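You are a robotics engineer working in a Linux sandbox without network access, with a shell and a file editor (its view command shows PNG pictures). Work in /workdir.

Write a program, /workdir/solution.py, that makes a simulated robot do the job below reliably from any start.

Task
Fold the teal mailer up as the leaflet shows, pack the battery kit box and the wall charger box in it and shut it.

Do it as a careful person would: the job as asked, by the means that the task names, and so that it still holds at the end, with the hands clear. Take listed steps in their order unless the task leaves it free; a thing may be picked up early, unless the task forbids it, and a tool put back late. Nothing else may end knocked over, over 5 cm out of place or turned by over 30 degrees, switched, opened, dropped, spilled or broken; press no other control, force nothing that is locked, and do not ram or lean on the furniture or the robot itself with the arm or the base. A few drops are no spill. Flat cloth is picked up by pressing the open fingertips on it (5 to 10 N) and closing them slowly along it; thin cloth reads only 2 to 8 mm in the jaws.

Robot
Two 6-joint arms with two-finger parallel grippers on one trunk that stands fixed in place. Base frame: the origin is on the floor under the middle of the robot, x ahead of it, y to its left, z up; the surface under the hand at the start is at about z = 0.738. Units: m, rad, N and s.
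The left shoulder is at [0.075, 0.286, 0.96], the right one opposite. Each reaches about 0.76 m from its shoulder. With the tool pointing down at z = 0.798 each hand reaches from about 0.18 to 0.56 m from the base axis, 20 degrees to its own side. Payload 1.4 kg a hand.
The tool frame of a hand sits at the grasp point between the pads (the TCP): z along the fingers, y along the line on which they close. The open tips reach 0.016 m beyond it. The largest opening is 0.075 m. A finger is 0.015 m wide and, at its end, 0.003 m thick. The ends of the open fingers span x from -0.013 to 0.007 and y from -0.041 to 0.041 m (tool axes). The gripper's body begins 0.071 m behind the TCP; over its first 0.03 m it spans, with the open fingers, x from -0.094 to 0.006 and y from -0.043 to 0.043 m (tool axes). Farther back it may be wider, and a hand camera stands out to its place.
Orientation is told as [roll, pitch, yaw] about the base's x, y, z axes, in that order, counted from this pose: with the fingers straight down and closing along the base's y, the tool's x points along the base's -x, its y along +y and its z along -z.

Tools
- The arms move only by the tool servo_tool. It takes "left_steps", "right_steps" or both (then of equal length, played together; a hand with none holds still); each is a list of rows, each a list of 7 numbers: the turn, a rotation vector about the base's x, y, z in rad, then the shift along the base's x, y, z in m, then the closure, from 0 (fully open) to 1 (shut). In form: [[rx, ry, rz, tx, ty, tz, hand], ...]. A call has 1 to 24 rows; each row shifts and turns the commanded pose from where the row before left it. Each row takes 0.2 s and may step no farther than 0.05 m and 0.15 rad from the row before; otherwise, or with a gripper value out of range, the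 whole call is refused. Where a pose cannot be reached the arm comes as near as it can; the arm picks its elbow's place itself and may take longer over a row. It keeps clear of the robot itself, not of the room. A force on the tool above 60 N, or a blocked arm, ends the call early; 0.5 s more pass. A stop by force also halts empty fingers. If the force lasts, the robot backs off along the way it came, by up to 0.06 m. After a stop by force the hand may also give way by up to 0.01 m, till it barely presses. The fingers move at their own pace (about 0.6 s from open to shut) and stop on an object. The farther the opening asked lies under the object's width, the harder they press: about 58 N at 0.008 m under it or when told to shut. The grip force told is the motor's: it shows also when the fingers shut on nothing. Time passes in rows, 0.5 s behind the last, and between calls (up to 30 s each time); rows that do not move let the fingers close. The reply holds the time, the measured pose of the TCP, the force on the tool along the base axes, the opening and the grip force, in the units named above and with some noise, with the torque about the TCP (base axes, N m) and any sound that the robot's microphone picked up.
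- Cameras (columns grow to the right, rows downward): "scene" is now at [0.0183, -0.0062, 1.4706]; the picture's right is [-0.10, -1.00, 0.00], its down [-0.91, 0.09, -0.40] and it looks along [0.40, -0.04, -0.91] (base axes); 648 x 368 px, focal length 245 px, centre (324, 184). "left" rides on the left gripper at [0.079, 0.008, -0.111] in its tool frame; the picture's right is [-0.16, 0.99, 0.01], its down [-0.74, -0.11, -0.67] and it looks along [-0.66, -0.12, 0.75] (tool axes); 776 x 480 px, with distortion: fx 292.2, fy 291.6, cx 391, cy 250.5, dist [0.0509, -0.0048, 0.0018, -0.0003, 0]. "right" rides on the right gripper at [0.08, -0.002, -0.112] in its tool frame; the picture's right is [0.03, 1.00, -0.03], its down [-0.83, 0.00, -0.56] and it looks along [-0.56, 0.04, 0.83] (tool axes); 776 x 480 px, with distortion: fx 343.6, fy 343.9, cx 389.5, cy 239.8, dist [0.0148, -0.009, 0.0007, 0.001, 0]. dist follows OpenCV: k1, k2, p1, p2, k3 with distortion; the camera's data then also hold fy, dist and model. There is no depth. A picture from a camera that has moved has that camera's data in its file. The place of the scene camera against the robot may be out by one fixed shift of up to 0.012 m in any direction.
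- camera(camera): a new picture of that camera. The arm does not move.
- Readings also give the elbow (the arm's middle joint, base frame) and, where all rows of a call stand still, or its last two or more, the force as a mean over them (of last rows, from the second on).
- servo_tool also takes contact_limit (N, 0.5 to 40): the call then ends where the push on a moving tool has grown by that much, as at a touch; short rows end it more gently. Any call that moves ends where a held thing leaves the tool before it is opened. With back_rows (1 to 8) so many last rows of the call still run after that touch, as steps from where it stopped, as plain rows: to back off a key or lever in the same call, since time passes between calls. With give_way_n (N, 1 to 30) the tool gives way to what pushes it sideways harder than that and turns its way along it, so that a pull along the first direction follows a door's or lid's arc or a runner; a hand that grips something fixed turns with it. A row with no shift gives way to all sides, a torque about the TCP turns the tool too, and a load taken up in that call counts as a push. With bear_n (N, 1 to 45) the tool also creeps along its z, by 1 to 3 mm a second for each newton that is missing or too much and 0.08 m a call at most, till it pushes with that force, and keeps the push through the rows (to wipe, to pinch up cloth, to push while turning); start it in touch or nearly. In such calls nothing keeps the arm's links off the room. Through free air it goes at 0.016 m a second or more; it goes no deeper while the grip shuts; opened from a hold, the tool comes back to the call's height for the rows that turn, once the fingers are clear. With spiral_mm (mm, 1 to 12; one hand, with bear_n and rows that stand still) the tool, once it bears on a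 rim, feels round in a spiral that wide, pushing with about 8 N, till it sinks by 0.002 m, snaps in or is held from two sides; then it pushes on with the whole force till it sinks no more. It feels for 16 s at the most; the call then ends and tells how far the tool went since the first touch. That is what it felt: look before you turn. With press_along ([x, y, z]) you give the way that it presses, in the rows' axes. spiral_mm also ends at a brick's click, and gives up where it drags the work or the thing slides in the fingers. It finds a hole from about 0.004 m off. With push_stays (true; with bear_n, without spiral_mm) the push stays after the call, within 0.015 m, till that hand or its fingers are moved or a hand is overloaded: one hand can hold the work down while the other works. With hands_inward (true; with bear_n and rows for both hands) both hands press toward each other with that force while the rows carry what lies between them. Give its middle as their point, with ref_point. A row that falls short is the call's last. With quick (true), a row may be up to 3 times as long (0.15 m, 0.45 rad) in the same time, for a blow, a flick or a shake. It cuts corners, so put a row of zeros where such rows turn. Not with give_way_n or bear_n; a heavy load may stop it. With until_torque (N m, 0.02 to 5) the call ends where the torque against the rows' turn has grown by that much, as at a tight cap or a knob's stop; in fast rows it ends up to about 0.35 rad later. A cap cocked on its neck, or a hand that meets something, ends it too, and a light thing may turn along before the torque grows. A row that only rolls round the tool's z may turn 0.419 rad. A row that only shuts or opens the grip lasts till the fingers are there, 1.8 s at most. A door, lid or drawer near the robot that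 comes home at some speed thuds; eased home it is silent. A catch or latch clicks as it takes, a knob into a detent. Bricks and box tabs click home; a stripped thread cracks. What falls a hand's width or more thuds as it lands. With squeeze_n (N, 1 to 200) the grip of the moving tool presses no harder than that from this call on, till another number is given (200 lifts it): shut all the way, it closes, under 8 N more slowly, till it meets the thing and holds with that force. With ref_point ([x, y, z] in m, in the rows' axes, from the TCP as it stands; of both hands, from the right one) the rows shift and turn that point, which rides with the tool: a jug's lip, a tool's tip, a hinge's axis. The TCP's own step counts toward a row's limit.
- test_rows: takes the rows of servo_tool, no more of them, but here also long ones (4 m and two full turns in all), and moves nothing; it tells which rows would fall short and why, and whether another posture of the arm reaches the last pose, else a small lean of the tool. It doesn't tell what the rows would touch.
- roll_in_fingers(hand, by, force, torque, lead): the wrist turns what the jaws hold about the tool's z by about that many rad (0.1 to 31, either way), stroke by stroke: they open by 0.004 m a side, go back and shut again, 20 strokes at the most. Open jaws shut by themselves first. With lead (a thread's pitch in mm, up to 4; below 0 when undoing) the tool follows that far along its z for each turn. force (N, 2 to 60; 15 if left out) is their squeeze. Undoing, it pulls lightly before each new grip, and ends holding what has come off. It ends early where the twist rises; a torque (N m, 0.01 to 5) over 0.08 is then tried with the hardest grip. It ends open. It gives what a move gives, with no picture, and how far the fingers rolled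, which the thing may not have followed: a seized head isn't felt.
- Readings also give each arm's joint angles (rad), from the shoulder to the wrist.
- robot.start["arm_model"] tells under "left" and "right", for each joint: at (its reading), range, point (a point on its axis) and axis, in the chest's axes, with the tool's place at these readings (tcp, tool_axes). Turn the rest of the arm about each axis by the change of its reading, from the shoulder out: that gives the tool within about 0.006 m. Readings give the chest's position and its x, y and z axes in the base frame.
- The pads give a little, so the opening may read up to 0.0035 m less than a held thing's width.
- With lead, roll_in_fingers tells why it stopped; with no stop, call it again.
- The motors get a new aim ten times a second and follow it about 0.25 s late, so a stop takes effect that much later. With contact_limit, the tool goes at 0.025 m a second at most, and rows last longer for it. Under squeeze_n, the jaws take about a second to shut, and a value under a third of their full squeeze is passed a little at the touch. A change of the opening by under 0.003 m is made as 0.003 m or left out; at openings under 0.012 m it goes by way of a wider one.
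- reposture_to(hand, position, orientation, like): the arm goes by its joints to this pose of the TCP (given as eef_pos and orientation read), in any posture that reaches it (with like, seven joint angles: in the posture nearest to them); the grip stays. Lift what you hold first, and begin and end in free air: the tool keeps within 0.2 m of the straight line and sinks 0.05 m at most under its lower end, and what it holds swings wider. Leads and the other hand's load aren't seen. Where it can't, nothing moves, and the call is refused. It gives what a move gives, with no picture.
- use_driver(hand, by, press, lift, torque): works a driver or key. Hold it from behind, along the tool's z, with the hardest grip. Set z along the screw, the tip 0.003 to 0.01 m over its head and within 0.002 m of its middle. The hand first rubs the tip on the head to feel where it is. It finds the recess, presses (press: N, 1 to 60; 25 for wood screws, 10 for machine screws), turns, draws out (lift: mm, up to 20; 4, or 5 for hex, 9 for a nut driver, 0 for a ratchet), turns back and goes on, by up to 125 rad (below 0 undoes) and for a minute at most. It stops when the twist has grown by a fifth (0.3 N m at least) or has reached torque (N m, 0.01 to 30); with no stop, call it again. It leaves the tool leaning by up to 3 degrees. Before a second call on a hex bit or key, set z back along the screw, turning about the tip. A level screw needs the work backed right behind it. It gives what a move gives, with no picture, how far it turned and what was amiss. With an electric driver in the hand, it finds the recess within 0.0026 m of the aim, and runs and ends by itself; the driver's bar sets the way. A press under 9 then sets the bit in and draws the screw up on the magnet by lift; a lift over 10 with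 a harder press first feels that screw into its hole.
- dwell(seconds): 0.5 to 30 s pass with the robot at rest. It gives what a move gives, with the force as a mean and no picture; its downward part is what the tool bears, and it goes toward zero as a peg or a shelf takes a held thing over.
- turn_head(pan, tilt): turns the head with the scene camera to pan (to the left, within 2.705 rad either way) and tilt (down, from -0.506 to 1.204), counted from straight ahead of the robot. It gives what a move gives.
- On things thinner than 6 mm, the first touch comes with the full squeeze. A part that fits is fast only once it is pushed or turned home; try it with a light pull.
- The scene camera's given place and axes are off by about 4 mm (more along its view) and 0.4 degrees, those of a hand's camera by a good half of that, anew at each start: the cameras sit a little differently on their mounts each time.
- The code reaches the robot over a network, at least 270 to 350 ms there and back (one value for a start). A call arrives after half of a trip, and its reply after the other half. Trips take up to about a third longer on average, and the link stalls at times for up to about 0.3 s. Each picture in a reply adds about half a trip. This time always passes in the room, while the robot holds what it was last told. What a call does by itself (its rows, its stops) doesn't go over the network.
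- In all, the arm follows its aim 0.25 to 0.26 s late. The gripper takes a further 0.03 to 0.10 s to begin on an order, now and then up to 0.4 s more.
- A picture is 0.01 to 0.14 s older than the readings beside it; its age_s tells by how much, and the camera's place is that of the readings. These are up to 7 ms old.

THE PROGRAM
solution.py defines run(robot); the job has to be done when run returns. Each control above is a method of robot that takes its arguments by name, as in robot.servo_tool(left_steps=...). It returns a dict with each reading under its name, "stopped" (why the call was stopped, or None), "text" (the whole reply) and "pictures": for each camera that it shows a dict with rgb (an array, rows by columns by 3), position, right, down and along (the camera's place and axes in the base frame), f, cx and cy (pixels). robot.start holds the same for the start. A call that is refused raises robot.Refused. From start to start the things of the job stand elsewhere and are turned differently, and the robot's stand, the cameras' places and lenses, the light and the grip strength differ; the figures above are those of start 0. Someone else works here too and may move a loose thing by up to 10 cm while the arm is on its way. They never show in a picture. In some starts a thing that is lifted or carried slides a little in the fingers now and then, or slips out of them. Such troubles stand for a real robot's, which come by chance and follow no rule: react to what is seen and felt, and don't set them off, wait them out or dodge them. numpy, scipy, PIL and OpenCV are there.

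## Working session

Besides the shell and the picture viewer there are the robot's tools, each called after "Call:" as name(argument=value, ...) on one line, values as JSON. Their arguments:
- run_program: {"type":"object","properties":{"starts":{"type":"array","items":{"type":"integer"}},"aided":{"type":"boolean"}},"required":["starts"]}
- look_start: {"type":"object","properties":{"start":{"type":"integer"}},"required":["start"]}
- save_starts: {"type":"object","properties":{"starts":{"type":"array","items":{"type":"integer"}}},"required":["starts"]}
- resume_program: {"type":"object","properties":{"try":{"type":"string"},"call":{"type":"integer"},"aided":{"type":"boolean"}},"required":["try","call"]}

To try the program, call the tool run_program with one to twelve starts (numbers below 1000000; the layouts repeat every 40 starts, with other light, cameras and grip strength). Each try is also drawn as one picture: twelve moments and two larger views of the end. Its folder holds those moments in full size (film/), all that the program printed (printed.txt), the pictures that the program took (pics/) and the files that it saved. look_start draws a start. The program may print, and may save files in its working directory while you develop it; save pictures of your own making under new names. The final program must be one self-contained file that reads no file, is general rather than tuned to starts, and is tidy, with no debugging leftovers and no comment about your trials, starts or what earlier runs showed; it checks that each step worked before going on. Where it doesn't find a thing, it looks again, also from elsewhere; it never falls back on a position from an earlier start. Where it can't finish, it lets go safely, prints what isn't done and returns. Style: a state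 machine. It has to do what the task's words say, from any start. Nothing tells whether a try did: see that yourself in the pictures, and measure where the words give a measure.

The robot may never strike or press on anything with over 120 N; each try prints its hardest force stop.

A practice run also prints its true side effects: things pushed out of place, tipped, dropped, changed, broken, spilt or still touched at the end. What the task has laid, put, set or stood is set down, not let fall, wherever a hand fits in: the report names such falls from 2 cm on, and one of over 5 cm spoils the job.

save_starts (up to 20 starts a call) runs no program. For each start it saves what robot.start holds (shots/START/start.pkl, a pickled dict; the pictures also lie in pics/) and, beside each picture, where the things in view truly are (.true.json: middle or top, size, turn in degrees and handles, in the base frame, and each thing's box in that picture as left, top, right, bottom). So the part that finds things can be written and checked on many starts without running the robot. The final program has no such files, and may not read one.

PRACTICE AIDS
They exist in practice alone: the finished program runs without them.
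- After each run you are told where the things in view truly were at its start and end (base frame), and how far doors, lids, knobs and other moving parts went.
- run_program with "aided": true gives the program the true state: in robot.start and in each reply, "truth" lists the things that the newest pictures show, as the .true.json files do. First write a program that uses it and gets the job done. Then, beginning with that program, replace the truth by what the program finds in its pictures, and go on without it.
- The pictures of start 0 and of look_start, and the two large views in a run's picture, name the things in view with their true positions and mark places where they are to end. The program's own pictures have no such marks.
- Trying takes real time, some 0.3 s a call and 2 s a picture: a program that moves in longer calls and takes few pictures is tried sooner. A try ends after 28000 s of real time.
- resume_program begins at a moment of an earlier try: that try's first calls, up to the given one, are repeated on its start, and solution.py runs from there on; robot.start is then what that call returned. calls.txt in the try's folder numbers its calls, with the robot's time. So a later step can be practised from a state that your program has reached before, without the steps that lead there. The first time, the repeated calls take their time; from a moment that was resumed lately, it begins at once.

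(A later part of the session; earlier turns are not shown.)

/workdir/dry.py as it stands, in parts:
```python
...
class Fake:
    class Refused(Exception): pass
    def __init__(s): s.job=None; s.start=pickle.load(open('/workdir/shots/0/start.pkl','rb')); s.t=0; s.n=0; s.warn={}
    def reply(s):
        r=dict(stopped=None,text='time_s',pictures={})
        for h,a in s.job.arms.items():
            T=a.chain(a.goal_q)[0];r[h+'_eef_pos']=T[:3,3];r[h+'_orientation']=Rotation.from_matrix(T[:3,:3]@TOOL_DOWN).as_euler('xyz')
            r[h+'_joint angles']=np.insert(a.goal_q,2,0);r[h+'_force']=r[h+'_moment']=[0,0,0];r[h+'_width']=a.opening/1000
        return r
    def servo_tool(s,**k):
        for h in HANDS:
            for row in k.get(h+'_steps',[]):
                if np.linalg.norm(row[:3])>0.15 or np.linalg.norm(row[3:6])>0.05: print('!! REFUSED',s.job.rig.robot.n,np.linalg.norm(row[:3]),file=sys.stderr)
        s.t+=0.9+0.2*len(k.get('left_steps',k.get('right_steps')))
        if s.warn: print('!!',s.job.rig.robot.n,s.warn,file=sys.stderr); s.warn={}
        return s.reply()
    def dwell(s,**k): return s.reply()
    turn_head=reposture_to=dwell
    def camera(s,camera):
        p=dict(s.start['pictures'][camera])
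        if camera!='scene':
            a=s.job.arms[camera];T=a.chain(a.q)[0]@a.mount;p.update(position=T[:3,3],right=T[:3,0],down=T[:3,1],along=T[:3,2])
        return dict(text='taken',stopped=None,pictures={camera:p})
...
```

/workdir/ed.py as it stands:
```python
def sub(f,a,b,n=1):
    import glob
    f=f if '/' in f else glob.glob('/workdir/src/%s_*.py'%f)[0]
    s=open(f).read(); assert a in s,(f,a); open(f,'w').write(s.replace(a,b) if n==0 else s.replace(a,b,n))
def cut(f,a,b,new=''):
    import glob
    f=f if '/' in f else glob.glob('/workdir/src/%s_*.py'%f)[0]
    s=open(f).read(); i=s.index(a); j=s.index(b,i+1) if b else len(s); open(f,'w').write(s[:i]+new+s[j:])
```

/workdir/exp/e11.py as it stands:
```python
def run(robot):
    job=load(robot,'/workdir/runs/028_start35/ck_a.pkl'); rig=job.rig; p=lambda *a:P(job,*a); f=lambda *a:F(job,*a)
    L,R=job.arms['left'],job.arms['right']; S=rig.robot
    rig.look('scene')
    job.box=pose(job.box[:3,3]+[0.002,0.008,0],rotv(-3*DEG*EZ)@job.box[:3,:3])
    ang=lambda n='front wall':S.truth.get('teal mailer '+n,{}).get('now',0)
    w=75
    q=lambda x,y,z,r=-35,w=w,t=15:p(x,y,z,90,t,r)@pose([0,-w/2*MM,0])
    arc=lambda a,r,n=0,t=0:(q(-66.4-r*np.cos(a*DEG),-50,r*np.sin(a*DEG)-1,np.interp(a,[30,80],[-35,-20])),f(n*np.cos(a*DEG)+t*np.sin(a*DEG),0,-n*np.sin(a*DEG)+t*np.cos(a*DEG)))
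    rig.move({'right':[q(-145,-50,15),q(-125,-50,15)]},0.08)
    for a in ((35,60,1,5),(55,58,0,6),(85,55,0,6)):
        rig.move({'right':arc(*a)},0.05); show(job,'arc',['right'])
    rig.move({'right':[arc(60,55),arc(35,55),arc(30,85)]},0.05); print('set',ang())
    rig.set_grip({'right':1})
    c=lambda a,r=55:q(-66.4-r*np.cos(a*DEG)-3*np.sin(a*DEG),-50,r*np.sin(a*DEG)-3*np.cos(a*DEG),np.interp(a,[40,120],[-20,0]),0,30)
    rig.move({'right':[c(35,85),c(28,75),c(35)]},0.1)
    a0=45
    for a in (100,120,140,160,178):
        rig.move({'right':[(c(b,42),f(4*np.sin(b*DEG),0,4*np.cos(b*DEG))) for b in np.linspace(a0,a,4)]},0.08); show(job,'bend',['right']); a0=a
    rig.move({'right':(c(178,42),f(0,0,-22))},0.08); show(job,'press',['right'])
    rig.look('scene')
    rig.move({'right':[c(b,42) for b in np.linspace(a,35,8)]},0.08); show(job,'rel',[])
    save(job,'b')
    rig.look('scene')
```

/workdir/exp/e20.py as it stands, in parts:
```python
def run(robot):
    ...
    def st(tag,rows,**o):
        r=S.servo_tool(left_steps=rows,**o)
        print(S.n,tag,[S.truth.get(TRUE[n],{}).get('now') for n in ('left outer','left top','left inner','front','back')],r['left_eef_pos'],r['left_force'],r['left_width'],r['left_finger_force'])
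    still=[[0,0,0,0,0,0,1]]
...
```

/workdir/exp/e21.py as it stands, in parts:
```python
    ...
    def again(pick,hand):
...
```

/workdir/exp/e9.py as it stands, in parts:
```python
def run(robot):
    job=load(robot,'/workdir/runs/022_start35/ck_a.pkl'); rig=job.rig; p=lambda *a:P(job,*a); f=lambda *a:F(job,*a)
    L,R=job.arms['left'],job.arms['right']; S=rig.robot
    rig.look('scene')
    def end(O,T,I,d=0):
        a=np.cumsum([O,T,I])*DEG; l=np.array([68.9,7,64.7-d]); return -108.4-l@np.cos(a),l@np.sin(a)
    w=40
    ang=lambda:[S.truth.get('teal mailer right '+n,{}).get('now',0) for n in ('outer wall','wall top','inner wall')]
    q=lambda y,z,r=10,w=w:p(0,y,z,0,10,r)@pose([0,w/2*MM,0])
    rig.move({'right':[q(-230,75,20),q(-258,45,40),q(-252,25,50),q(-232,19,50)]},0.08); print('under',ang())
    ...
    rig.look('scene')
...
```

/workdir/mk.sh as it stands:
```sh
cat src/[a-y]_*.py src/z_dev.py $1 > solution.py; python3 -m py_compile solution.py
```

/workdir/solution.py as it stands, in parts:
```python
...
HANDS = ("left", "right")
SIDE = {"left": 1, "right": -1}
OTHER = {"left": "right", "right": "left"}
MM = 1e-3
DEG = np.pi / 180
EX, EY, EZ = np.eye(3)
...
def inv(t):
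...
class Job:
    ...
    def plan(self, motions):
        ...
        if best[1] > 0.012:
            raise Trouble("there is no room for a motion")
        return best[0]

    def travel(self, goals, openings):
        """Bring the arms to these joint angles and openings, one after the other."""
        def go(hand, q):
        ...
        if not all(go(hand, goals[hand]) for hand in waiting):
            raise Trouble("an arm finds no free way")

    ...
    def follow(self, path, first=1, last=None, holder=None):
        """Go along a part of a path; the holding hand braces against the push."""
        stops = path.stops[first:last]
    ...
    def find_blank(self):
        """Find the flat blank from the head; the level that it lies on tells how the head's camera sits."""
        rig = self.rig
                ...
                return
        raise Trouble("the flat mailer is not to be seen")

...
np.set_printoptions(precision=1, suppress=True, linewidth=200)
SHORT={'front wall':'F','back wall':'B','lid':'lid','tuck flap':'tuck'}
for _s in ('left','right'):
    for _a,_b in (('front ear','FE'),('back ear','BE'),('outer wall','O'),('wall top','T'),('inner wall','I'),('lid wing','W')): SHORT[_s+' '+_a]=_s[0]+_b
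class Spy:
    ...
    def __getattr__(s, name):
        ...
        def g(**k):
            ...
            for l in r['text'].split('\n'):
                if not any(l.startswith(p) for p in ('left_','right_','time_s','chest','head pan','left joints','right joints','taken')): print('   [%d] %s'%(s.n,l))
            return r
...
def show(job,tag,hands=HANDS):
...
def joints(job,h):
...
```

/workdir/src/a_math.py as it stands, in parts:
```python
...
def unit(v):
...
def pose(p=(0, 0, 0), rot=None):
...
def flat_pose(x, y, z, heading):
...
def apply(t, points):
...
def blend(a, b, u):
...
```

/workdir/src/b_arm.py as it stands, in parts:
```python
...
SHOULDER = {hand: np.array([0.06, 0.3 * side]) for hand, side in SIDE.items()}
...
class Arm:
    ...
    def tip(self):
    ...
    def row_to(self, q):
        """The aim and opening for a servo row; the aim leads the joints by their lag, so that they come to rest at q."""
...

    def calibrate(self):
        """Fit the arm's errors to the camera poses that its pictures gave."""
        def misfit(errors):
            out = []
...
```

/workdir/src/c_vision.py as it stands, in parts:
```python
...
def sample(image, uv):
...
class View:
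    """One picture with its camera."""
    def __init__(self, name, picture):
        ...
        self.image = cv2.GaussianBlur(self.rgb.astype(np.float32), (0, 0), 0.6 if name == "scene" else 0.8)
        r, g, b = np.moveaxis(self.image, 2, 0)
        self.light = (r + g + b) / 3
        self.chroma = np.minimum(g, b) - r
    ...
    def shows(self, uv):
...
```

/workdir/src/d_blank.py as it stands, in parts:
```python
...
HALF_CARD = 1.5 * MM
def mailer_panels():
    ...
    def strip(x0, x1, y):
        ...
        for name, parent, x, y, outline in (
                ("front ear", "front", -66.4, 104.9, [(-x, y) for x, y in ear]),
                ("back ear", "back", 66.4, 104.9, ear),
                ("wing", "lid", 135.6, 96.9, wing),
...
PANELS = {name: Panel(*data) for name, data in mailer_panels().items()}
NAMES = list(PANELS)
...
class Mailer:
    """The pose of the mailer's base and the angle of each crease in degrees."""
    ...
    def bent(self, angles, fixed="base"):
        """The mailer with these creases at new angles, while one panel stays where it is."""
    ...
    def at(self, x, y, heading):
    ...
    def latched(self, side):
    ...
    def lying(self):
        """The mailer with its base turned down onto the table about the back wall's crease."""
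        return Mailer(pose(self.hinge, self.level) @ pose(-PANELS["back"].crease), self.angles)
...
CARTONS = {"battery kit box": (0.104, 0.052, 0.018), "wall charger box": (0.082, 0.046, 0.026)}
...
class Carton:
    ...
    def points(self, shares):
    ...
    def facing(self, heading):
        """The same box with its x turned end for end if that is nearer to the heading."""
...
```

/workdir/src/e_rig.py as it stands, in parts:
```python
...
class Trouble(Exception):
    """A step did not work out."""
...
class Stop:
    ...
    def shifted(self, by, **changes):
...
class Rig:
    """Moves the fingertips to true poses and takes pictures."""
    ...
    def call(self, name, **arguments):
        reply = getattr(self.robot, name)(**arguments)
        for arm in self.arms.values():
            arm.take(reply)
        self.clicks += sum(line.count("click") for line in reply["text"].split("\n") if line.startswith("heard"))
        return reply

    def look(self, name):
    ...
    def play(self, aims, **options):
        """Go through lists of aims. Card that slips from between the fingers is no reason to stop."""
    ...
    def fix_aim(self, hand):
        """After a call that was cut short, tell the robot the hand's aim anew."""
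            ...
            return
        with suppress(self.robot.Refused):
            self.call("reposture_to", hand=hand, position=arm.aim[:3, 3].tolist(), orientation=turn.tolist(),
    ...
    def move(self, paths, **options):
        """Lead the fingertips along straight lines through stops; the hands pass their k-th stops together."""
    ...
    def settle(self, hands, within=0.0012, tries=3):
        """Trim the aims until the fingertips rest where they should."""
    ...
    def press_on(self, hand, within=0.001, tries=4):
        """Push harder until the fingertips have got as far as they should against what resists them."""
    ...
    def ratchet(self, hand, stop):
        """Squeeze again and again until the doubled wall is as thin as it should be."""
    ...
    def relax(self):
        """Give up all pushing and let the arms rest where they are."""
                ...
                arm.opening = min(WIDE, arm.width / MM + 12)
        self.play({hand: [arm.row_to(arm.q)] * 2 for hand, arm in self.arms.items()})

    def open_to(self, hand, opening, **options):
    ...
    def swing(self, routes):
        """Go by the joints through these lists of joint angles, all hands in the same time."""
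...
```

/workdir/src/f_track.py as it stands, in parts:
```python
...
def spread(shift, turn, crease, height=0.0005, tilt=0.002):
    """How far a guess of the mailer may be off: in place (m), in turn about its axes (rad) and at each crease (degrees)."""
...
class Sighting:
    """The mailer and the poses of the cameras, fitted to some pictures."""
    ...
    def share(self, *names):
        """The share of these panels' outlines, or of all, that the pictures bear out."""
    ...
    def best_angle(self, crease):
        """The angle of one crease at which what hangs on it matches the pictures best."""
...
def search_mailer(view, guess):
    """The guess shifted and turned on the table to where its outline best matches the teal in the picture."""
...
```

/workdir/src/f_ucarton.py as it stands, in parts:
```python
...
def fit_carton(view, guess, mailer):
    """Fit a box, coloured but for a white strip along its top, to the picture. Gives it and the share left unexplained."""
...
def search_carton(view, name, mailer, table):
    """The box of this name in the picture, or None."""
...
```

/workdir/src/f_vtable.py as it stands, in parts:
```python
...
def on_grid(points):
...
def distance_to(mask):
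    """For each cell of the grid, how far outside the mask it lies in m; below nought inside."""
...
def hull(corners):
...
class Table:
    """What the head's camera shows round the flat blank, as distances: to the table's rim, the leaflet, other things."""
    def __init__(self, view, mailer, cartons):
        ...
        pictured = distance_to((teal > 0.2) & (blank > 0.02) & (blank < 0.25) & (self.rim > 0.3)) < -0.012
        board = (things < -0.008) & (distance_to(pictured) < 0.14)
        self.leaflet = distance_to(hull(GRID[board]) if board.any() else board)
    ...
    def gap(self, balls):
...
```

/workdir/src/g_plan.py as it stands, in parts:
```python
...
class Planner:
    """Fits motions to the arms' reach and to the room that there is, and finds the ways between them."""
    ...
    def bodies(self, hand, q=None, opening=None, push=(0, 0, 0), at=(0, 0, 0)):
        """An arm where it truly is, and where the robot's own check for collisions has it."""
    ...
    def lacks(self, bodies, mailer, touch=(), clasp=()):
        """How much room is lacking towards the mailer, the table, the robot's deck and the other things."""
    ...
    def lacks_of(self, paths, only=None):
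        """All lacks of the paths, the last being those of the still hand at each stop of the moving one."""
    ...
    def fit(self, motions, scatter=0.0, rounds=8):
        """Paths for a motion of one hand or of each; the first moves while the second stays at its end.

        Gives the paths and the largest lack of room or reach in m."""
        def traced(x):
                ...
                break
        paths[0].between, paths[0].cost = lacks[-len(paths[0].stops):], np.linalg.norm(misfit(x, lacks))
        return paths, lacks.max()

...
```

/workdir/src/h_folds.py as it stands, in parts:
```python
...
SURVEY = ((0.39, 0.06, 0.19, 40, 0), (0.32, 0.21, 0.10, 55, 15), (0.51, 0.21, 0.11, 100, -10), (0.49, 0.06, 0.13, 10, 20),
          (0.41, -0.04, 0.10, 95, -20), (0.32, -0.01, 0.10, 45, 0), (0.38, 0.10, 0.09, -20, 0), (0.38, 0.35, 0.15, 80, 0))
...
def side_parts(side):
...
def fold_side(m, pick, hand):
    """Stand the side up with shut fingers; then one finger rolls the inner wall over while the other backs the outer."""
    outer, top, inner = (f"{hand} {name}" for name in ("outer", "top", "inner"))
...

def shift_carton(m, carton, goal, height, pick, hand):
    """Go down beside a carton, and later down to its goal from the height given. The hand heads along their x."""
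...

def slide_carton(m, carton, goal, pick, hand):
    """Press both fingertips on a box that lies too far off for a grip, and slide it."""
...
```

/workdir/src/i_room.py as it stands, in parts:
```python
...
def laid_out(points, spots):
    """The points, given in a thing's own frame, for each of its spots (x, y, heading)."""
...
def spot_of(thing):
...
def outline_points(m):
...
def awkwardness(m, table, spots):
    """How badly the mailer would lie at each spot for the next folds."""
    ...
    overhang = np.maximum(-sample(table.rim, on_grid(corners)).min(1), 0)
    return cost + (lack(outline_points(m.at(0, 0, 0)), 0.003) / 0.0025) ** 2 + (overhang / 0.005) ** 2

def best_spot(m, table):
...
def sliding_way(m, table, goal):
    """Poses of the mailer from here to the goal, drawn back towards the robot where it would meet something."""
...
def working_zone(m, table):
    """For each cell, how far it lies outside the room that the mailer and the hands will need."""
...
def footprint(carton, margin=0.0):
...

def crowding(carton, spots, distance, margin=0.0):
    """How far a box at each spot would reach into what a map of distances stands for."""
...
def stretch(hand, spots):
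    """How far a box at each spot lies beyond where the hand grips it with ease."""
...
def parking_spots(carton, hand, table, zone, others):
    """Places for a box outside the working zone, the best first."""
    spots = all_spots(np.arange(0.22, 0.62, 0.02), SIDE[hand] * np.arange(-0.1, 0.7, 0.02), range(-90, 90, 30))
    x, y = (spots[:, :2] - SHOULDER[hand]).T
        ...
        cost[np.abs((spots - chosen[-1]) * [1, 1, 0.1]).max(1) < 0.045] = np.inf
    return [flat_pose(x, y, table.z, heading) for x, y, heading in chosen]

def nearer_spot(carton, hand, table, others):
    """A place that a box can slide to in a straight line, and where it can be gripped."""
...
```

View /workdir/tmp/m.png

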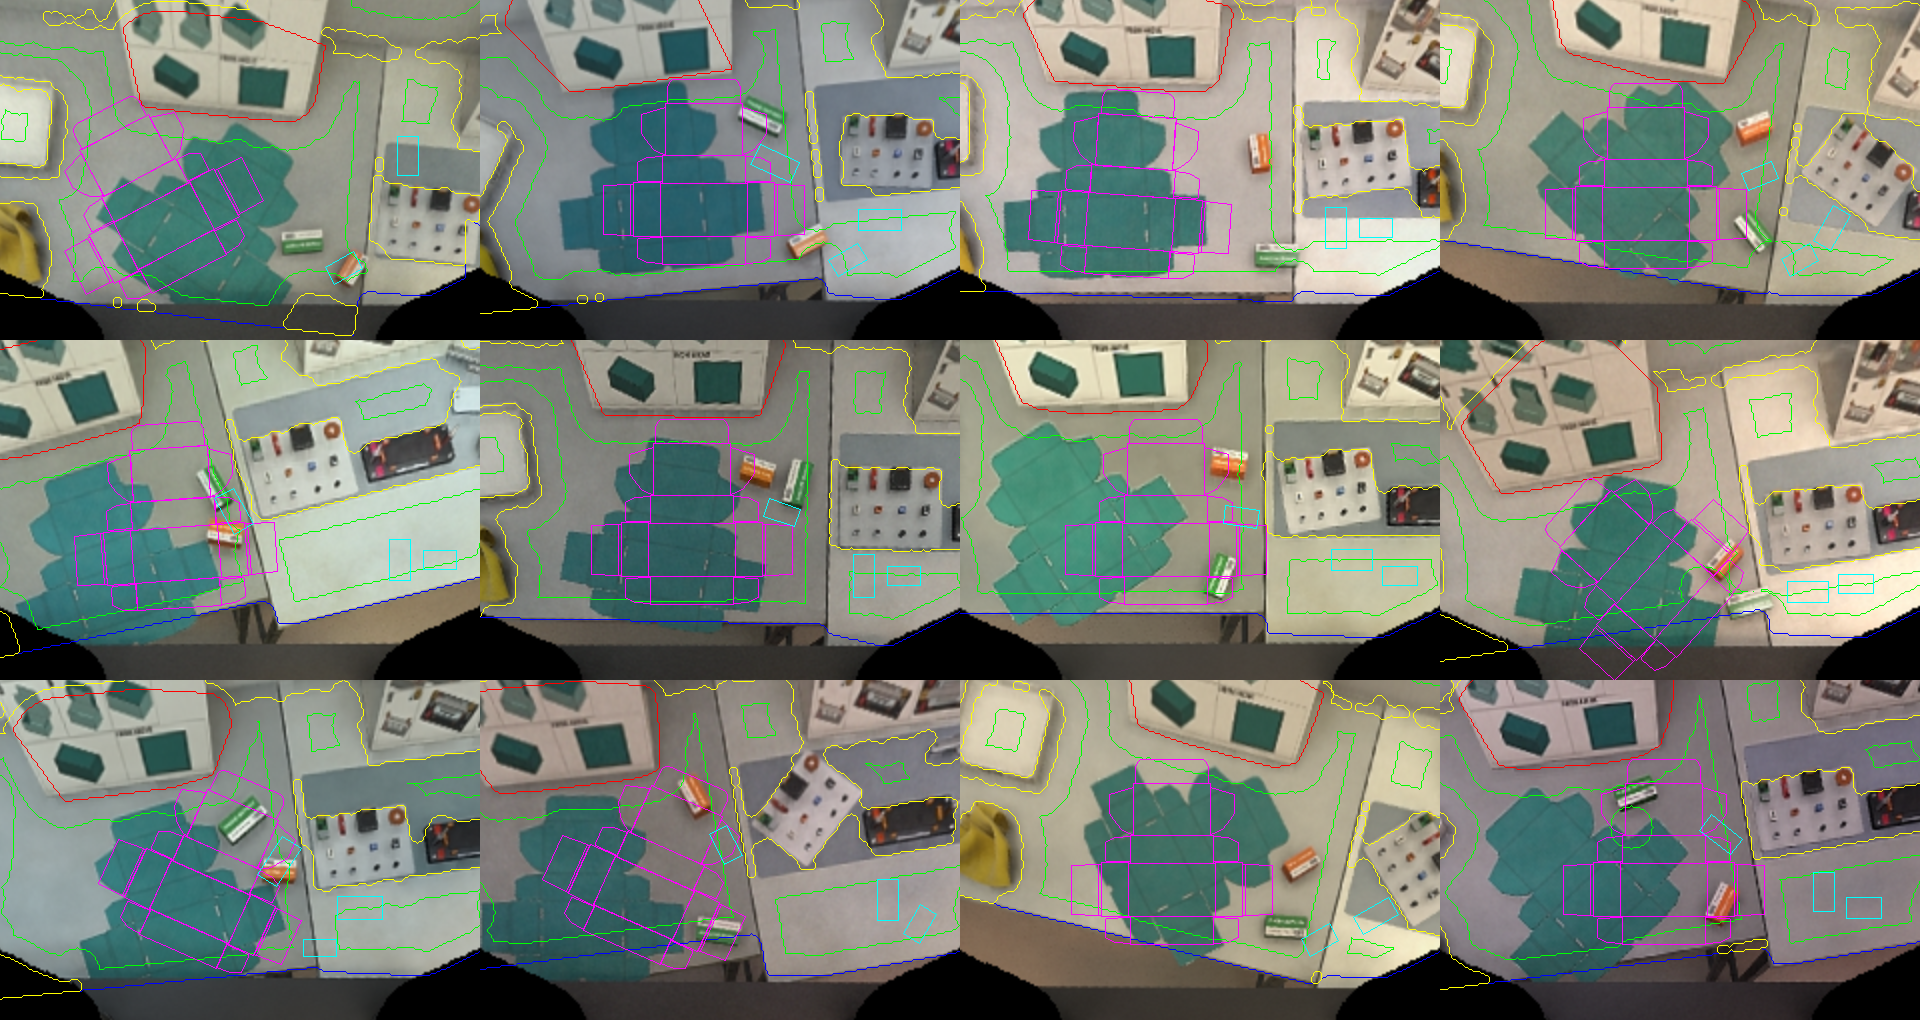

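```bash
cd /workdir && python3 - <<'E'
from ed import *
sub('src/f_vtable.py','(things < -0.008) & (distance_to(pictured) < 0.14)','(bare > 0.017) & (distance_to(pictured) < 0.13)')
sub('c','''        r, g, b = np.moveaxis(self.image, 2, 0)
''','''        some = self.image[::8, ::8].reshape(-1, 3)
        greys = some[(some.min(1) > 0.72 * some.max(1)) & (some.max(1) > 70) & (some.max(1) < 245)]
        if len(greys) > 100:
            self.image /= np.median(greys / greys.mean(1, keepdims=True), 0)
        r, g, b = np.moveaxis(self.image, 2, 0)
''')
sub('src/i_room.py','''    return cost + (lack(outline_points(m.at(0, 0, 0)), 0.003) / 0.0025) ** 2 + (overhang / 0.005) ** 2''','''    across = laid_out([(0, v, 0) for v in np.arange(-0.25, 0.25, 0.01)], spots)
    uneven = sample(table.plain, on_grid(across)).min(1) < 0.005
    return cost + (lack(outline_points(m.at(0, 0, 0)), 0.003) / 0.0025) ** 2 + (overhang / 0.005) ** 2 + uneven''')
sub('src/i_room.py','def crowding','''def taken(mailer, cartons):
    """For each cell, how far it lies from the mailer and the boxes."""
    return distance_to(np.any([hull(apply(mailer.frames[name], PANELS[name].corners)) for name in NAMES]
                              + [hull(apply(carton.place, footprint(carton))) for carton in cartons], 0))


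def crowding''')
E
cat > src/m_job.py <<'E'


# ---------------------------------------------------------------- looking and handling

TABLE_ABOUT = 0.738


class Moved(Trouble):
    """A thing no longer lies where it was seen."""


def doubts(m, changed=()):
    """How far the mailer may be off from what is known of it."""
    fast = [name for side in HANDS if m.latched(side) for name in (*side_parts(side), "front", "back")]
    creases = [12 if name in changed else 1.5 if name in fast else 6 if m.angles[name] > 6 else 2 for name in NAMES[1:]]
    return spread(0.008, 0.05, creases, tilt=0.1 if "back" in changed and m.angles["back"] < 25 else 0.002)


def track_mailer(views, before, expected):
    """Fit the mailer to pictures after a step that may have worked wholly, partly or not at all."""
    changed = [name for name in NAMES[1:] if abs(expected.angles[name] - before.angles[name]) > 4]

    def best(guesses, *others):
        return max([*others, *(Sighting(views, guess, doubts(guess, changed)) for guess in guesses)], key=lambda s: s.score)

    partly = [Mailer(blend(before.place, expected.place, u),
                     {name: angle + u * (expected.angles[name] - angle) for name, angle in before.angles.items()})
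              for u in (0.55, 0)]
    seen = best([expected] + partly * (expected is not before))
    if seen.share() < 0.5:
        seen = best([search_mailer(views[-1], guess) for guess in {before, expected}], seen)
    for crease in NAMES[1:]:
        if (crease in changed or seen.mailer.angles[crease] > 20) and seen.share(crease) < 0.4:
            angle = seen.best_angle(crease)
            if abs(angle - seen.mailer.angles[crease]) > 7:
                seen = best([seen.mailer.bent({crease: angle})], seen)
    return best([seen.mailer], seen)


class Worker:
    """Keeps track of the mailer and the boxes, and carries motions out."""

    def __init__(self, robot):
        self.rig = Rig(robot)
        self.arms = self.rig.arms
        self.planner = Planner(self.arms)
        self.things = self.planner.things
        self.mailer = None
        self.table = None
        self.calibrated_at = None

    @property
    def cartons(self):
        return [self.things[name] for name in CARTONS if name in self.things]

    def plan(self, *choices, limit=0.016, tries=4):
        """Paths for the choice of motions that fits the room best."""
        fits = []
        for scatter in (0, 0.5, 0.7, 0.7)[:tries]:
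            for motions in choices:
                fits.append(self.planner.fit(motions, scatter))
            paths, lack, _ = min(fits, key=lambda fit: fit[2])
            if lack < 0.004:
                break
        if lack > limit:
            raise Trouble("there is no room for a motion")
        return paths

    def travel(self, goals, openings=None):
        """Bring the arms to these joint angles and openings, one after the other."""
        openings = dict.fromkeys(HANDS, 0.0) | (openings or {})

        def go(hand, q):
            arm = self.arms[hand]
            if np.allclose(q, arm.goal_q, atol=1e-3) and arm.opening == openings[hand]:
                return True
            room = self.planner.lacks(self.planner.bodies(hand, arm.goal_q, openings[hand]), self.mailer).max() < 0.002
            for opening in dict.fromkeys([openings[hand]] * int(room) + [arm.opening]):
                route = self.planner.route(hand, q, opening, self.mailer)
                if route:
                    self.rig.open_to(hand, opening)
                    self.rig.swing({hand: route})
                    self.rig.open_to(hand, openings[hand])
                    return True
            return False

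        waiting = [hand for hand, q in goals.items() if not go(hand, q)]
        if waiting and (waiting[1:] or len(goals) == 1) and not np.any(self.arms[OTHER[waiting[0]]].push):
            go(OTHER[waiting[0]], self.arms[OTHER[waiting[0]]].rest)
        if not all(go(hand, goals[hand]) for hand in waiting):
            raise Trouble("an arm finds no free way")

    def approach(self, paths):
        self.travel({path.hand: path.joints[0] for path in paths}, {path.hand: path.stops[0].opening for path in paths})

    def follow(self, path, first=1, last=None, holder=None):
        """Go along a part of a path; the holding hand braces against the push."""
        stops = path.stops[first:last]
        cuts = [0] + [k + 1 for k, stop in enumerate(stops[:-1]) if stop.exact or stop.ratchet] + [len(stops)]
        for a, b in zip(cuts, cuts[1:]):
            moves, end = {path.hand: stops[a:b]}, stops[b - 1]
            if holder:
                held = holder.stops[-1]
                moves[holder.hand] = [replace(held, force=held.force - np.multiply(stop.force, [0.5, 0.5, 0]))
                                      for stop in stops[a:b]]
            self.rig.move(moves)
            if end.ratchet:
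                self.rig.ratchet(path.hand, end)
            elif end.exact and np.any(end.force):
                self.rig.press_on(path.hand)
            elif end.exact:
                self.rig.settle([path.hand])

    def follow_both(self, paths, settle):
        """Go along two paths in step, coming to rest exactly at one of their stops."""
        self.rig.move({path.hand: path.stops[1:settle + 1] for path in paths})
        self.rig.settle(HANDS)
        self.rig.move({path.hand: path.stops[settle + 1:] for path in paths})

    def let_go(self, holder):
        self.rig.move({holder.hand: holder.stops[-2::-1]})

    def find_blank(self):
        """Find the flat blank from the head; the level that it lies on tells how the head's camera sits."""
        for pan in (0.1, 0.5, -0.3):
            self.rig.call("turn_head", pan=pan, tilt=1.05)
            view = self.rig.look("scene")
            view.cov = np.diag(np.repeat([0.002, 0.007], 3) ** 2)
            seen = Sighting([view], search_mailer(view, Mailer(pose([0.4, 0.1, TABLE_ABOUT]))), spread(0.01, 0.05, 0.1, 0.01))
            seen = Sighting([view], seen.mailer.lying(), spread(0.005, 0.02, 0.1, 0.01))
            if seen.share() > 0.55:
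                self.rig.scene_fix = self.rig.scene_fix @ inv(view.pose) @ seen.cameras[0]
                view.pose = seen.cameras[0]
                self.mailer = Mailer(seen.mailer.lying().place)
                self.planner.table = self.mailer.place[2, 3] - HALF_CARD
                return view
        raise Trouble("the flat mailer is not to be seen")

    def calibrate(self):
        """Learn each arm's errors from how the flat blank looks in its camera."""
        for hand, arm in self.arms.items():
            for figures in SURVEY:
                paths, lack, _ = self.planner.fit({hand: partial(survey, self.mailer, *figures)})
                if lack > 0.005:
                    continue
                self.approach(paths)
                seen = Sighting([self.rig.look(hand)], self.mailer, spread(1e-5, 1e-5, 0.01, 1e-5, 1e-5))
                if seen.counts[0] > 50 and seen.share() > 0.55:
                    arm.calibrate(seen.cameras[0], seen.cov[-6:, -6:])
            self.travel({hand: arm.rest})
            if len(arm.sightings) < 4:
                raise Trouble("a hand's camera does not find the mailer")
        self.calibrated_at = self.mailer.place

    def spot_cartons(self, views):
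        """Note where the boxes lie, by the first view that shows them; gives the names of those that none shows."""
        missing = []
        for name in CARTONS:
            found = next(filter(None, (search_carton(view, name, self.mailer, self.planner.table) for view in views)), None)
            if found:
                self.things[name] = found
            else:
                missing.append(name)
        return missing

    def seek(self, name):
        """Look for a box with the hands' cameras, first where it was last seen."""
        spots = [self.things[name].place[:2, 3]] if name in self.things else []
        for x, y in spots + [(x, y) for y in (-0.15, -0.4, 0.1, 0.4) for x in (0.35, 0.55)]:
            hand = "right" if y < 0.15 else "left"
            with suppress(Trouble):
                self.approach(self.plan({hand: partial(look_at, self.mailer, np.array([x, y, self.planner.table]), 330, 70)}))
                if name not in self.spot_cartons([self.rig.look("scene"), self.rig.look(hand)]):
                    return
        raise Trouble(f"the {name} is not to be found")

    def observe(self, expected=None, hands=HANDS):
        """Step back and see how the mailer and the boxes are now; gives the names of the boxes that don't show."""
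        before, self.mailer = self.mailer, expected or self.mailer
        self.approach(self.plan({hand: partial(watch, self.mailer) for hand in hands}, limit=0.05))
        for hand in hands:
            self.rig.fix_aim(hand)
        views = [self.rig.look(name) for name in (*hands, "scene")]
        seen = track_mailer(views, before, self.mailer)
        if seen.share() < 0.35:
            raise Trouble("the mailer does not look as it should")
        m = seen.mailer
        self.mailer = Mailer(pose((self.planner.table + HALF_CARD - m.hinge[2]) * EZ) @ m.place, m.angles)
        if m.place[2, 2] > np.cos(2 * DEG):
            self.mailer = self.mailer.lying()
        return self.spot_cartons(views[::-1])

    def check_stayed(self):
        """Make sure that nobody has moved the mailer while the arms were on their way."""
        seen = Sighting([self.rig.look("scene")], self.mailer, doubts(self.mailer))
        shift, turn = gap(self.mailer.place, seen.mailer.place)
        if len(seen.fits) > 25 and (seen.share() < 0.35 or np.linalg.norm(shift) > 0.005 or abs(turn[2]) > 0.04):
            raise Moved("the mailer has been moved")

    def begin(self, *choices):
        paths = self.plan(*choices)
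        self.approach(paths[::-1])
        self.check_stayed()
        return paths

    def pairs(self, motion, hold, hands=HANDS):
        return [{hand: partial(motion, self.mailer), OTHER[hand]: partial(hold, self.mailer)} for hand in hands]

    def fold(self, motion, hold, hands=HANDS):
        """One of these hands makes the motion while the other holds the mailer."""
        work, holder = self.begin(*self.pairs(motion, hold, hands))
        self.follow(holder)
        self.follow(work, holder=holder)
        self.let_go(holder)
        self.observe(work.stops[-1].mailer)

    def start_front(self):
        """Get a finger under the flat blank's front edge and bring the front wall up."""
        work, holder = self.begin(*self.pairs(tip_base, hold_back, [self.plan(*self.pairs(raise_front, flatten_base))[0].hand]))
        self.follow(holder)
        self.follow(work, holder=holder)
        self.observe(work.stops[-1].mailer, [work.hand])
        tilt = np.arccos(min(self.mailer.place[2, 2], 1)) / DEG
        if tilt < 2.5:
            raise Trouble("the front edge did not stay off the table")
        self.mailer = self.mailer.lying().bent({"back": 0}).bent({"back": tilt}, "back")
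        work, flattener = self.plan(*self.pairs(raise_front, flatten_base, [work.hand]))
        self.approach([work])
        self.follow(work, last=8)
        self.let_go(holder)
        self.approach([flattener])
        self.follow(flattener)
        self.follow(work, 8, holder=flattener)
        self.let_go(flattener)
        self.observe(work.stops[-1].mailer)

    def slide_mailer(self, spot):
        m = self.mailer
        way = sliding_way(m, self.table, spot)
        holds = {hand: hold_wall if m.latched(hand) else hold_outer if m.angles[hand + " outer"] < 20 else hold_inside
                 for hand in HANDS}
        self.follow_both(self.begin({hand: partial(drag, hold, way) for hand, hold in holds.items()}), -4)
        self.observe(way[-1])

    def reach_carton(self, hand, name, motion):
        """Bring the hand over a box and look at it from there; gives the path for where the box truly lies."""
        for _ in range(3):
            guess = self.things[name]
            path, = self.plan({hand: motion(guess)}, tries=1)
            self.approach([path])
            found, misfit = fit_carton(self.rig.look(hand), guess, self.mailer)
            if misfit > 0.3:
                break
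            self.things[name] = found = found.facing(guess.heading)
            if np.linalg.norm((spot_of(found) - spot_of(guess))[:2]) < 0.012 and np.cos(found.heading - guess.heading) > 0.98:
                return self.plan({hand: motion(found)}, tries=1)[0]
        raise Moved(f"the {name} has been moved")

    def grips(self, hand, carton, goals, height):
        """The box, turned the way that the hand takes it, and the first of the goals that it can be carried to."""
        away = carton.place[:2, 3] - SHOULDER[hand]
        ends = [end for end in map(carton.facing, (carton.heading, carton.heading + np.pi)) if end.place[:2, 0] @ unit(away) > -0.3]
        for goal in goals:
            for end in ends:
                if self.planner.fit({hand: partial(shift_carton, self.mailer, goal, height, end)})[1] < 0.005:
                    return end, goal
        return None

    def carry(self, name, goals_for, height):
        """Carry a box to the first that suits of a hand's goals; a box that can't be gripped is slid nearer first."""
        carton = self.things[name]
        hands = sorted(HANDS, key=lambda hand: np.linalg.norm(carton.place[:2, 3] - SHOULDER[hand]) + 0.1 * SIDE[hand])
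        for hand in hands:
            self.travel({OTHER[hand]: self.arms[OTHER[hand]].rest})
            if stretch(hand, spot_of(carton)[None])[0] < 0.1 and (grip := self.grips(hand, carton, goals_for(hand), height)):
                self.things[name], goal = grip
                self.move_carton(hand, name, goal, height)
                break
            if stretch(hand, spot_of(carton)[None])[0] > 0 or hand == hands[-1]:
                others = taken(self.mailer, [other for other in self.cartons if other.name != name])
                goal = nearer_spot(carton, hand, self.table, others)
                self.follow(self.reach_carton(hand, name, lambda carton: partial(slide_carton, self.mailer, goal, carton)))
                self.things[name] = replace(carton, place=goal)
                break
        if name in self.observe():
            self.seek(name)

    def move_carton(self, hand, name, goal, height):
        rig, arm = self.rig, self.arms[hand]
        path = self.reach_carton(hand, name, lambda carton: partial(shift_carton, self.mailer, goal, height, carton))
        over, _, around, above, there = path.stops
        self.follow(path, last=3)
        rig.open_to(hand, 0, squeeze_n=12)
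        carton = self.things[name]
        if abs(arm.width - carton.size[1]) > 0.008:
            raise Trouble(f"the fingers have missed the {name}")
        arm.cargo = replace(self.things.pop(name), place=inv(around.pose) @ carton.place)
        try:
            rig.move({hand: [replace(over, opening=0)]})
            self.travel({hand: path.joints[3]})
            rig.settle([hand])
            self.check_stayed()
        except Trouble:
            if arm.width > 0.02:
                self.travel({hand: path.joints[0]})
                self.set_down(hand, around, over)
            raise
        else:
            self.set_down(hand, there, above)
        finally:
            if arm.cargo:
                self.things[name], arm.cargo = replace(carton, place=pose([*arm.tip[:2, 3], self.table.z])), None

    def set_down(self, hand, there, above):
        rig, arm = self.rig, self.arms[hand]
        rig.move({hand: [there.shifted(0.012 * EZ, opening=0, exact=False)]})
        rig.settle([hand])
        rig.move({hand: [there.shifted(-0.001 * EZ, opening=0, speed=0.03)]})
        carton, arm.cargo = arm.cargo, None
        self.things[carton.name] = replace(carton, place=there.pose @ carton.place)
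        rig.open_to(hand, there.opening, squeeze_n=200)
        rig.move({hand: [above]})


# ---------------------------------------------------------------- the job

class Stuck(Exception):
    """A step has been tried too often."""


class Job(Worker):
    """A state machine. Each state checks its step against what was last seen and names the next state;
    after anything is done to the mailer, the checks begin again from the first."""

    def __init__(self, robot):
        super().__init__(robot)
        self.tries = Counter()
        self.state = "survey"

    def count(self, step, most=4):
        self.tries[step] += 1
        if self.tries[step] > most:
            raise Stuck(f"{step} did not work")

    def attempt(self, motion, hold, side=None):
        self.count(f"{side or ''} {motion.__name__}".strip().replace("_", " "))
        self.fold(motion, hold, [side] if side else HANDS)
        return "clear"

    def packed(self, carton):
        corners = apply(inv(self.mailer.place), carton.points(FLANKS))
        return bool((np.abs(corners[..., :2]) < [0.071, 0.107]).all())

    def survey(self):
        self.count("finding the things")
        self.rig.swing({hand: [arm.rest] for hand, arm in self.arms.items()})
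        view = self.find_blank()
        missing = self.spot_cartons([view])
        self.calibrate()
        for name in missing:
            self.seek(name)
        self.table = self.things["surroundings"] = Table(view, self.mailer, self.cartons)
        return "clear"

    def clear(self):
        """Put the boxes out of the way of the folding."""
        if all(map(self.mailer.latched, HANDS)):
            return "place"
        zone = working_zone(self.mailer, self.table)
        for carton in sorted(self.cartons, key=lambda carton: carton.place[0, 3]):
            others = taken(self.mailer, [other for other in self.cartons if other is not carton])
            spots = partial(parking_spots, carton, table=self.table, zone=zone, others=others)
            now, best = crowding(carton, [spot_of(carton), spot_of(replace(carton, place=spots("right")[0]))], zone)
            step = f"moving the {carton.name} aside"
            if now > best + (0.04 if self.tries[step] else 0.005) and self.tries[step] < 6:
                self.count(step, 6)
                self.carry(carton.name, spots, 0.035)
                return "clear"
        return "place"

    def place(self):
        """Slide the mailer to where both hands can work on it."""
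        m = self.mailer
        spot = best_spot(m, self.table)
        now, best = awkwardness(m, self.table, np.array([spot_of(m), spot]))
        if now > best + 2 and self.tries["sliding the mailer"] < 8:
            self.count("sliding the mailer", 8)
            self.slide_mailer(spot)
            return "clear"
        if max(m.angles.values()) < 4 and np.linalg.norm(gap(self.calibrated_at, m.place)[0]) > 0.08:
            self.travel({hand: arm.rest for hand, arm in self.arms.items()})
            self.mailer = Mailer(m.place)
            self.calibrate()
        return "walls"

    def walls(self):
        angles = self.mailer.angles
        if angles["front"] < 25:
            self.count("raising the front wall", 6)
            self.start_front()
            return "clear"
        if angles["back"] < 35:
            return self.attempt(raise_back, hold_base)
        if angles["back"] < 70:
            return self.attempt(crease_back, hold_side)
        if angles["front"] < 70:
            return self.attempt(crease_front, hold_base_rear)
        return "ears"

    def ears(self):
        for side in HANDS:
            for ear, motion in ((" back ear", crease_back_ear), (" front ear", twist_front_ear)):
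                if self.mailer.angles[side + ear] < 66 and self.mailer.angles[side + " outer"] < 20:
                    return self.attempt(motion, hold_side, side)
        return "sides"

    def sides(self):
        m = self.mailer
        if not any(map(m.latched, HANDS)):
            if m.angles["back"] < 82:
                return self.attempt(stand_back, hold_side)
            if m.angles["front"] < 81:
                return self.attempt(stand_front, hold_side)
        for side in HANDS:
            if sum(m.angles[name] for name in side_parts(side)[:3]) < 5:
                return self.attempt(lift_side, hold_inside, side)
            if not m.latched(side):
                return self.attempt(fold_side, hold_inside, side)
        return "pack"

    def pack(self):
        for carton, y in zip(self.cartons, (0.033, -0.038)):
            if not self.packed(carton):
                self.count(f"packing the {carton.name}", 6)
                self.carry(carton.name, lambda hand: [self.mailer.place @ pose([0.002, y, HALF_CARD])], 0.09)
                return "clear"
        return "flaps"

    def flaps(self):
        angles = self.mailer.angles
        if angles["lid"] < 25:
            for side in HANDS:
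                if angles[side + " wing"] < 38:
                    return self.attempt(twist_wing, hold_wall, side)
            if angles["flap"] < 36:
                return self.attempt(twist_flap, hold_wall)
        return "shut"

    def shut(self):
        m = self.mailer
        if m.angles["lid"] < 28:
            self.count("leading the wings in")
            paths = self.begin({hand: partial(lead_wings, m) for hand in HANDS})
            self.follow_both(paths, 1)
            self.observe(paths[0].stops[-1].mailer.bent({"lid": 45}))
            return "clear"
        if m.angles["back"] + m.angles["lid"] < 176:
            return self.attempt(tuck_flap, hold_rim)
        return "finish"

    def recover(self):
        """Let go, step back and look again."""
        self.count("recovering", 16)
        self.rig.relax()
        if not self.table:
            return "survey"
        for name in self.observe():
            if self.mailer.angles["lid"] < 25:
                self.seek(name)
        return "clear"

    def finish(self):
        self.travel({hand: arm.rest for hand, arm in self.arms.items()})
        return "done"

    def give_up(self):
        with suppress(Trouble):
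            self.rig.relax()
            if self.mailer:
                self.finish()
        return "done"

    def step(self):
        try:
            self.state = getattr(self, self.state)()
        except Stuck as why:
            print(f"Not done: {why}, so the mailer is not folded, packed and shut.")
            self.state = "give_up"
        except Trouble as why:
            print(f"In state {self.state}: {why}")
            self.state = "recover"


def run(robot):
    job = Job(robot)
    while job.state != "done":
        job.step()
E
python3 - <<'E'
from ed import *
sub('g','''        paths[0].between, paths[0].cost = lacks[-len(paths[0].stops):], np.linalg.norm(misfit(x, lacks))
        return paths, lacks.max()''','''        return paths, lacks.max(), np.linalg.norm(misfit(x, lacks))''')
sub('g','Gives the paths and the largest lack of room or reach in m.','Gives the paths, the largest lack of room or reach in m, and a cost.')
sub('h','def shift_carton(m, carton, goal, height, pick, hand):','def shift_carton(m, goal, height, carton, pick, hand):')
sub('h','def slide_carton(m, carton, goal, pick, hand):','def slide_carton(m, goal, carton, pick, hand):')
sub('b','''    def calibrate(self):
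        """Fit the arm's errors to the camera poses that its pictures gave."""
''','''    def calibrate(self, camera, cov):
        """Fit the arm's errors to the poses of its camera that this picture and the earlier ones gave."""
        whiten = np.linalg.inv(np.linalg.cholesky(cov + np.diag(np.repeat([0.0007, 0.0018], 3) ** 2)))
        self.sightings.append((self.q, self.way, self.load(self.q), camera, whiten))

''')
sub('e','''        reply = getattr(self.robot, name)(**arguments)
''','''        try:
            reply = getattr(self.robot, name)(**arguments)
        except self.robot.Refused as refusal:
            raise Trouble(f"a call was refused: {refusal}") from refusal
''')
sub('e','with suppress(self.robot.Refused):','with suppress(Trouble):')
sub('e','''self.play({hand: [arm.row_to(arm.q)] * 2 for hand, arm in self.arms.items()})''','''self.play({hand: [arm.row_to(arm.q)] * 2 for hand, arm in self.arms.items()}, squeeze_n=200)''')
sub('src/i_room.py','''    return [flat_pose(x, y, table.z, heading) for x, y, heading in chosen]''','''    return [flat_pose(x, y, table.z, heading) for x, y, heading in chosen]''')
sub('src/i_room.py','range(-90, 90, 30)','range(-90, 91, 30)')
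E
cp src/z_dev.py old/v3/z_dev.py; cat > src/z_dev.py <<'E'

import pickle, time, os, traceback, glob, hashlib
np.set_printoptions(precision=1, suppress=True, linewidth=200)
TRUE={n:'teal mailer '+{'front':'front wall','back':'back wall','flap':'tuck flap'}.get(n,n.replace('wing','lid wing').replace('outer','outer wall').replace('inner','inner wall').replace('top','wall top')) for n in PANELS if n!='base'}
SHORT={n:{'lid':'lid','flap':'flap'}.get(n,''.join(w[0] if w in HANDS else w[0].upper() for w in n.split())) for n in TRUE}
def log(*a,end='\n'):
    with open('log.txt','a') as f: f.write(' '.join(map(str,a))+end)
def key_of(r): return hashlib.md5(repr([r.get(k) for k in ('left_eef_pos','right_eef_pos','left_joint angles','right_joint angles','left_force')]).encode()).hexdigest()[:8]
class Spy:
    def __init__(s, robot, n=0):
        s.r=robot; s.n=n; s.start=robot.start; s.Refused=robot.Refused; s.truth={}; s.note(robot.start); s.last=robot.start; s.t=0
    def note(s, r):
        for t in r.get('truth') or []: s.truth[t['name']]=t; t['n']=s.n
        s.t=r.get('time_s',0)
    def __getattr__(s, name):
        f=getattr(s.r,name)
        def g(**k):
            s.n+=1; r=f(**k); s.last=r
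            if name=='camera': s.note(r)
            for l in r['text'].split('\n'):
                if not any(l.startswith(p) for p in ('left_','right_','time_s','chest','head pan','left joints','right joints','taken')): log('   [%d] %s'%(s.n,l[:110]))
            return r
        return g
def plain(o):
    if isinstance(o,Spy): return None
    if isinstance(o,Counter): return o
    if isinstance(o,dict): return {k:plain(v) for k,v in o.items()}
    if isinstance(o,list): return [plain(v) for v in o]
    if isinstance(o,View): return ('__view__',o.name,dict(rgb=o.rgb,f=o.focal[0],fy=o.focal[1],cx=o.centre[0]+.5,cy=o.centre[1]+.5,dist=o.dist,position=o.pose[:3,3],right=o.pose[:3,0],down=o.pose[:3,1],along=o.pose[:3,2]),o.cov,np.packbits(o.free))
    if type(o).__name__ in ('Job','Rig','Arm','Planner','Mailer','Carton','Table'): return ('__obj__',type(o).__name__,plain(o.__dict__))
    return o
def rich(o):
    if isinstance(o,Counter): return o
    if isinstance(o,dict): return {k:rich(v) for k,v in o.items()}
    if isinstance(o,list): return [rich(v) for v in o]
    if isinstance(o,tuple) and o and isinstance(o[0],str):
        if o[0]=='__obj__':
            c=globals()[o[1]]; x=c.__new__(c); x.__dict__.update(rich(o[2])); return Mailer(x.place,x.angles) if c is Mailer else x
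        if o[0]=='__view__':
            v=View(o[1],o[2]); v.cov=o[3]; v.free=np.unpackbits(o[4])[:v.free.size].reshape(v.free.shape); return v
    return o
def load(path,robot=None):
    n,st=pickle.load(open(path,'rb')); job=rich(st)
    job.arms=job.planner.arms=job.rig.arms; job.things=job.planner.things
    job.rig.robot=Spy(robot,n) if robot else None
    return job
def ck(run,n=None): return load(sorted(glob.glob('/workdir/runs/%s/ck_%s_*.pkl'%(run,'*' if n is None else '%04d'%n)))[-1])
def fm(v,k=1000,p=0): return ','.join('%.*f'%(p,x*k) for x in v)
def told(paths): return ' '.join("%s%s%s"%(p.hand[0], str(np.round(p.values).astype(int).tolist()).replace(' ',''), " ".join("%s%d@%d" % (n, l.max() / MM, l.argmax()) for n, l in zip("RMTDO", p.lacks.T) if l.max() > 0.003)) for p in paths)
def hook(cls,name):
    def deco(f):
        old=getattr(cls,name); setattr(cls,name,lambda *a,**k:f(old,*a,**k))
    return deco
def instrument(job):
    S=job.rig.robot; G=globals(); G['print']=log; tr=track_mailer
    def track(views,before,expected):
        seen=tr(views,before,expected); m=seen.mailer; T={n:S.truth[t]['now'] for n,t in TRUE.items() if t in S.truth and S.truth[t]['n']>S.n-3}
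        pickle.dump(plain(dict(views=views,before=before,expected=expected,true=T)),open('sight_%04d.pkl'%S.n,'wb'))
        log(' %d saw %.2f'%(S.n,seen.share()),'@%s/%.1f'%(fm(m.place[:2,3]),m.heading/DEG) if np.linalg.norm((spot_of(m)-spot_of(before))*[1,1,.1])>.003 else '','tilt%.1f'%(np.arccos(m.place[2,2])/DEG) if m.place[2,2]<.9997 else '',
            *['%s=%.0f%s'%(SHORT[n],a,'(%.0f)'%T[n] if abs(T.get(n,a)-a)>3 else '') for n,a in m.angles.items() if abs(a-before.angles[n])>4 or abs(a-expected.angles[n])>8 or abs(T.get(n,a)-a)>6])
        return seen
    G['track_mailer']=track
    @hook(Worker,'plan')
    def _(old,s,*c,**k):
        t=time.process_time(); name=next(iter(c[0].values())).func.__name__; lim=k.pop('limit',None); p=old(s,*c,limit=9,**k); l=s.planner.lacks_of(p); b=l[-len(p[0].stops):]
        if name!='watch' or l.max()>0.004: log('%d PLAN'%S.n,name,told(p),'B%d@%d'%(b.max()/MM,b.argmax()) if b.max()>.003 else '','%.0fs'%(time.process_time()-t))
        if l.max()>(lim or old.__kwdefaults__['limit']): raise Trouble("there is no room for a motion")
        return p
    @hook(Rig,'move')
    def _(old,s,paths,**k):
        try: old(s,paths,**k)
        finally:
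            B=inv(job.mailer.lying().place)
            with open('moves.txt','a') as f: f.write('%d'%S.n+''.join(' |%s %s e%s F%s p%s w%.1f g%.0f'%(h[0],fm((B@a.tip)[:3,3]),fm(B[:3,:3]@gap(a.goal,a.tip)[0],p=1),fm(B[:3,:3]@a.force,1),fm(B[:3,:3]@a.push,1),a.width*1000,S.last.get(h+'_finger_force',-1)) for h,a in s.arms.items() if h in paths)+'\n')
        if WATCH[0]<=S.n<WATCH[1]:
            for c in WATCH[2:]: s.look(c)
            log('   %d true'%S.n,*['%s=%.0f'%(SHORT[n],S.truth[t]['now']) for n,t in TRUE.items() if t in S.truth and S.truth[t]['n']>S.n-3 and abs(S.truth[t]['now']-job.mailer.angles[n])>3])
    @hook(Worker,'spot_cartons')
    def _(old,s,views):
        was=dict(s.things); r=old(s,views)
        for c in s.cartons:
            if c.name not in was or np.linalg.norm(gap(c.place,was[c.name].place)[0])>0.006 or abs(np.sin(c.heading-was[c.name].heading))>0.1: log('  box',c.name[0],fm(c.place[:2,3]),'%.0f'%(c.heading/DEG),'was %s %.0f'%(fm(was[c.name].place[:2,3]),was[c.name].heading/DEG) if c.name in was else '')
        if r: log('  unseen',*[n[0] for n in r])
        return r
    @hook(Arm,'calibrate')
    def _(old,s,*a): s.fit=old(s,*a)
    @hook(Worker,'calibrate')
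    def _(old,s):
        old(s); log('cal',*[np.round(a.fit,1) for a in s.arms.values()])
WATCH=(0,0); UNTIL=lambda job:False; SETUP=lambda job:None
def run(robot):
    if robot.start.get('time_s',9)>1:
        f=sorted(glob.glob('/workdir/runs/*/ck_*_%s.pkl'%key_of(robot.start))) or glob.glob('/workdir/runs/%s/ck_*%s_*.pkl'%tuple(open('/workdir/resume.txt').read().split()))
        job=load(f[-1],robot); log('resumed',f[-1])
    else: job=Job(Spy(robot))
    instrument(job); S=job.rig.robot; saved=S.n; SETUP(job); t0=time.time(); r0=job.tries['recovering']
    try:
        while job.state!='done' and not UNTIL(job) and job.tries['recovering']<r0+MOST:
            job.step()
            if S.n>saved:
                saved=S.n; pickle.dump((S.n,plain(job)),open('ck_%04d_%s.pkl'%(S.n,key_of(S.last)),'wb'))
    except Exception: log(traceback.format_exc()[-900:])
    log('END',job.state,S.n,'real %.0f cpu %.0f'%(time.time()-t0,time.process_time()))
MOST=4
E
cat > exp/f1.py <<'E'
UNTIL=lambda job:job.state=='ears'
E
sh mk.sh exp/f1.py; df -h . | tail -1
```

```text
/dev/vda        252G  2.6G   79G   4% /
```

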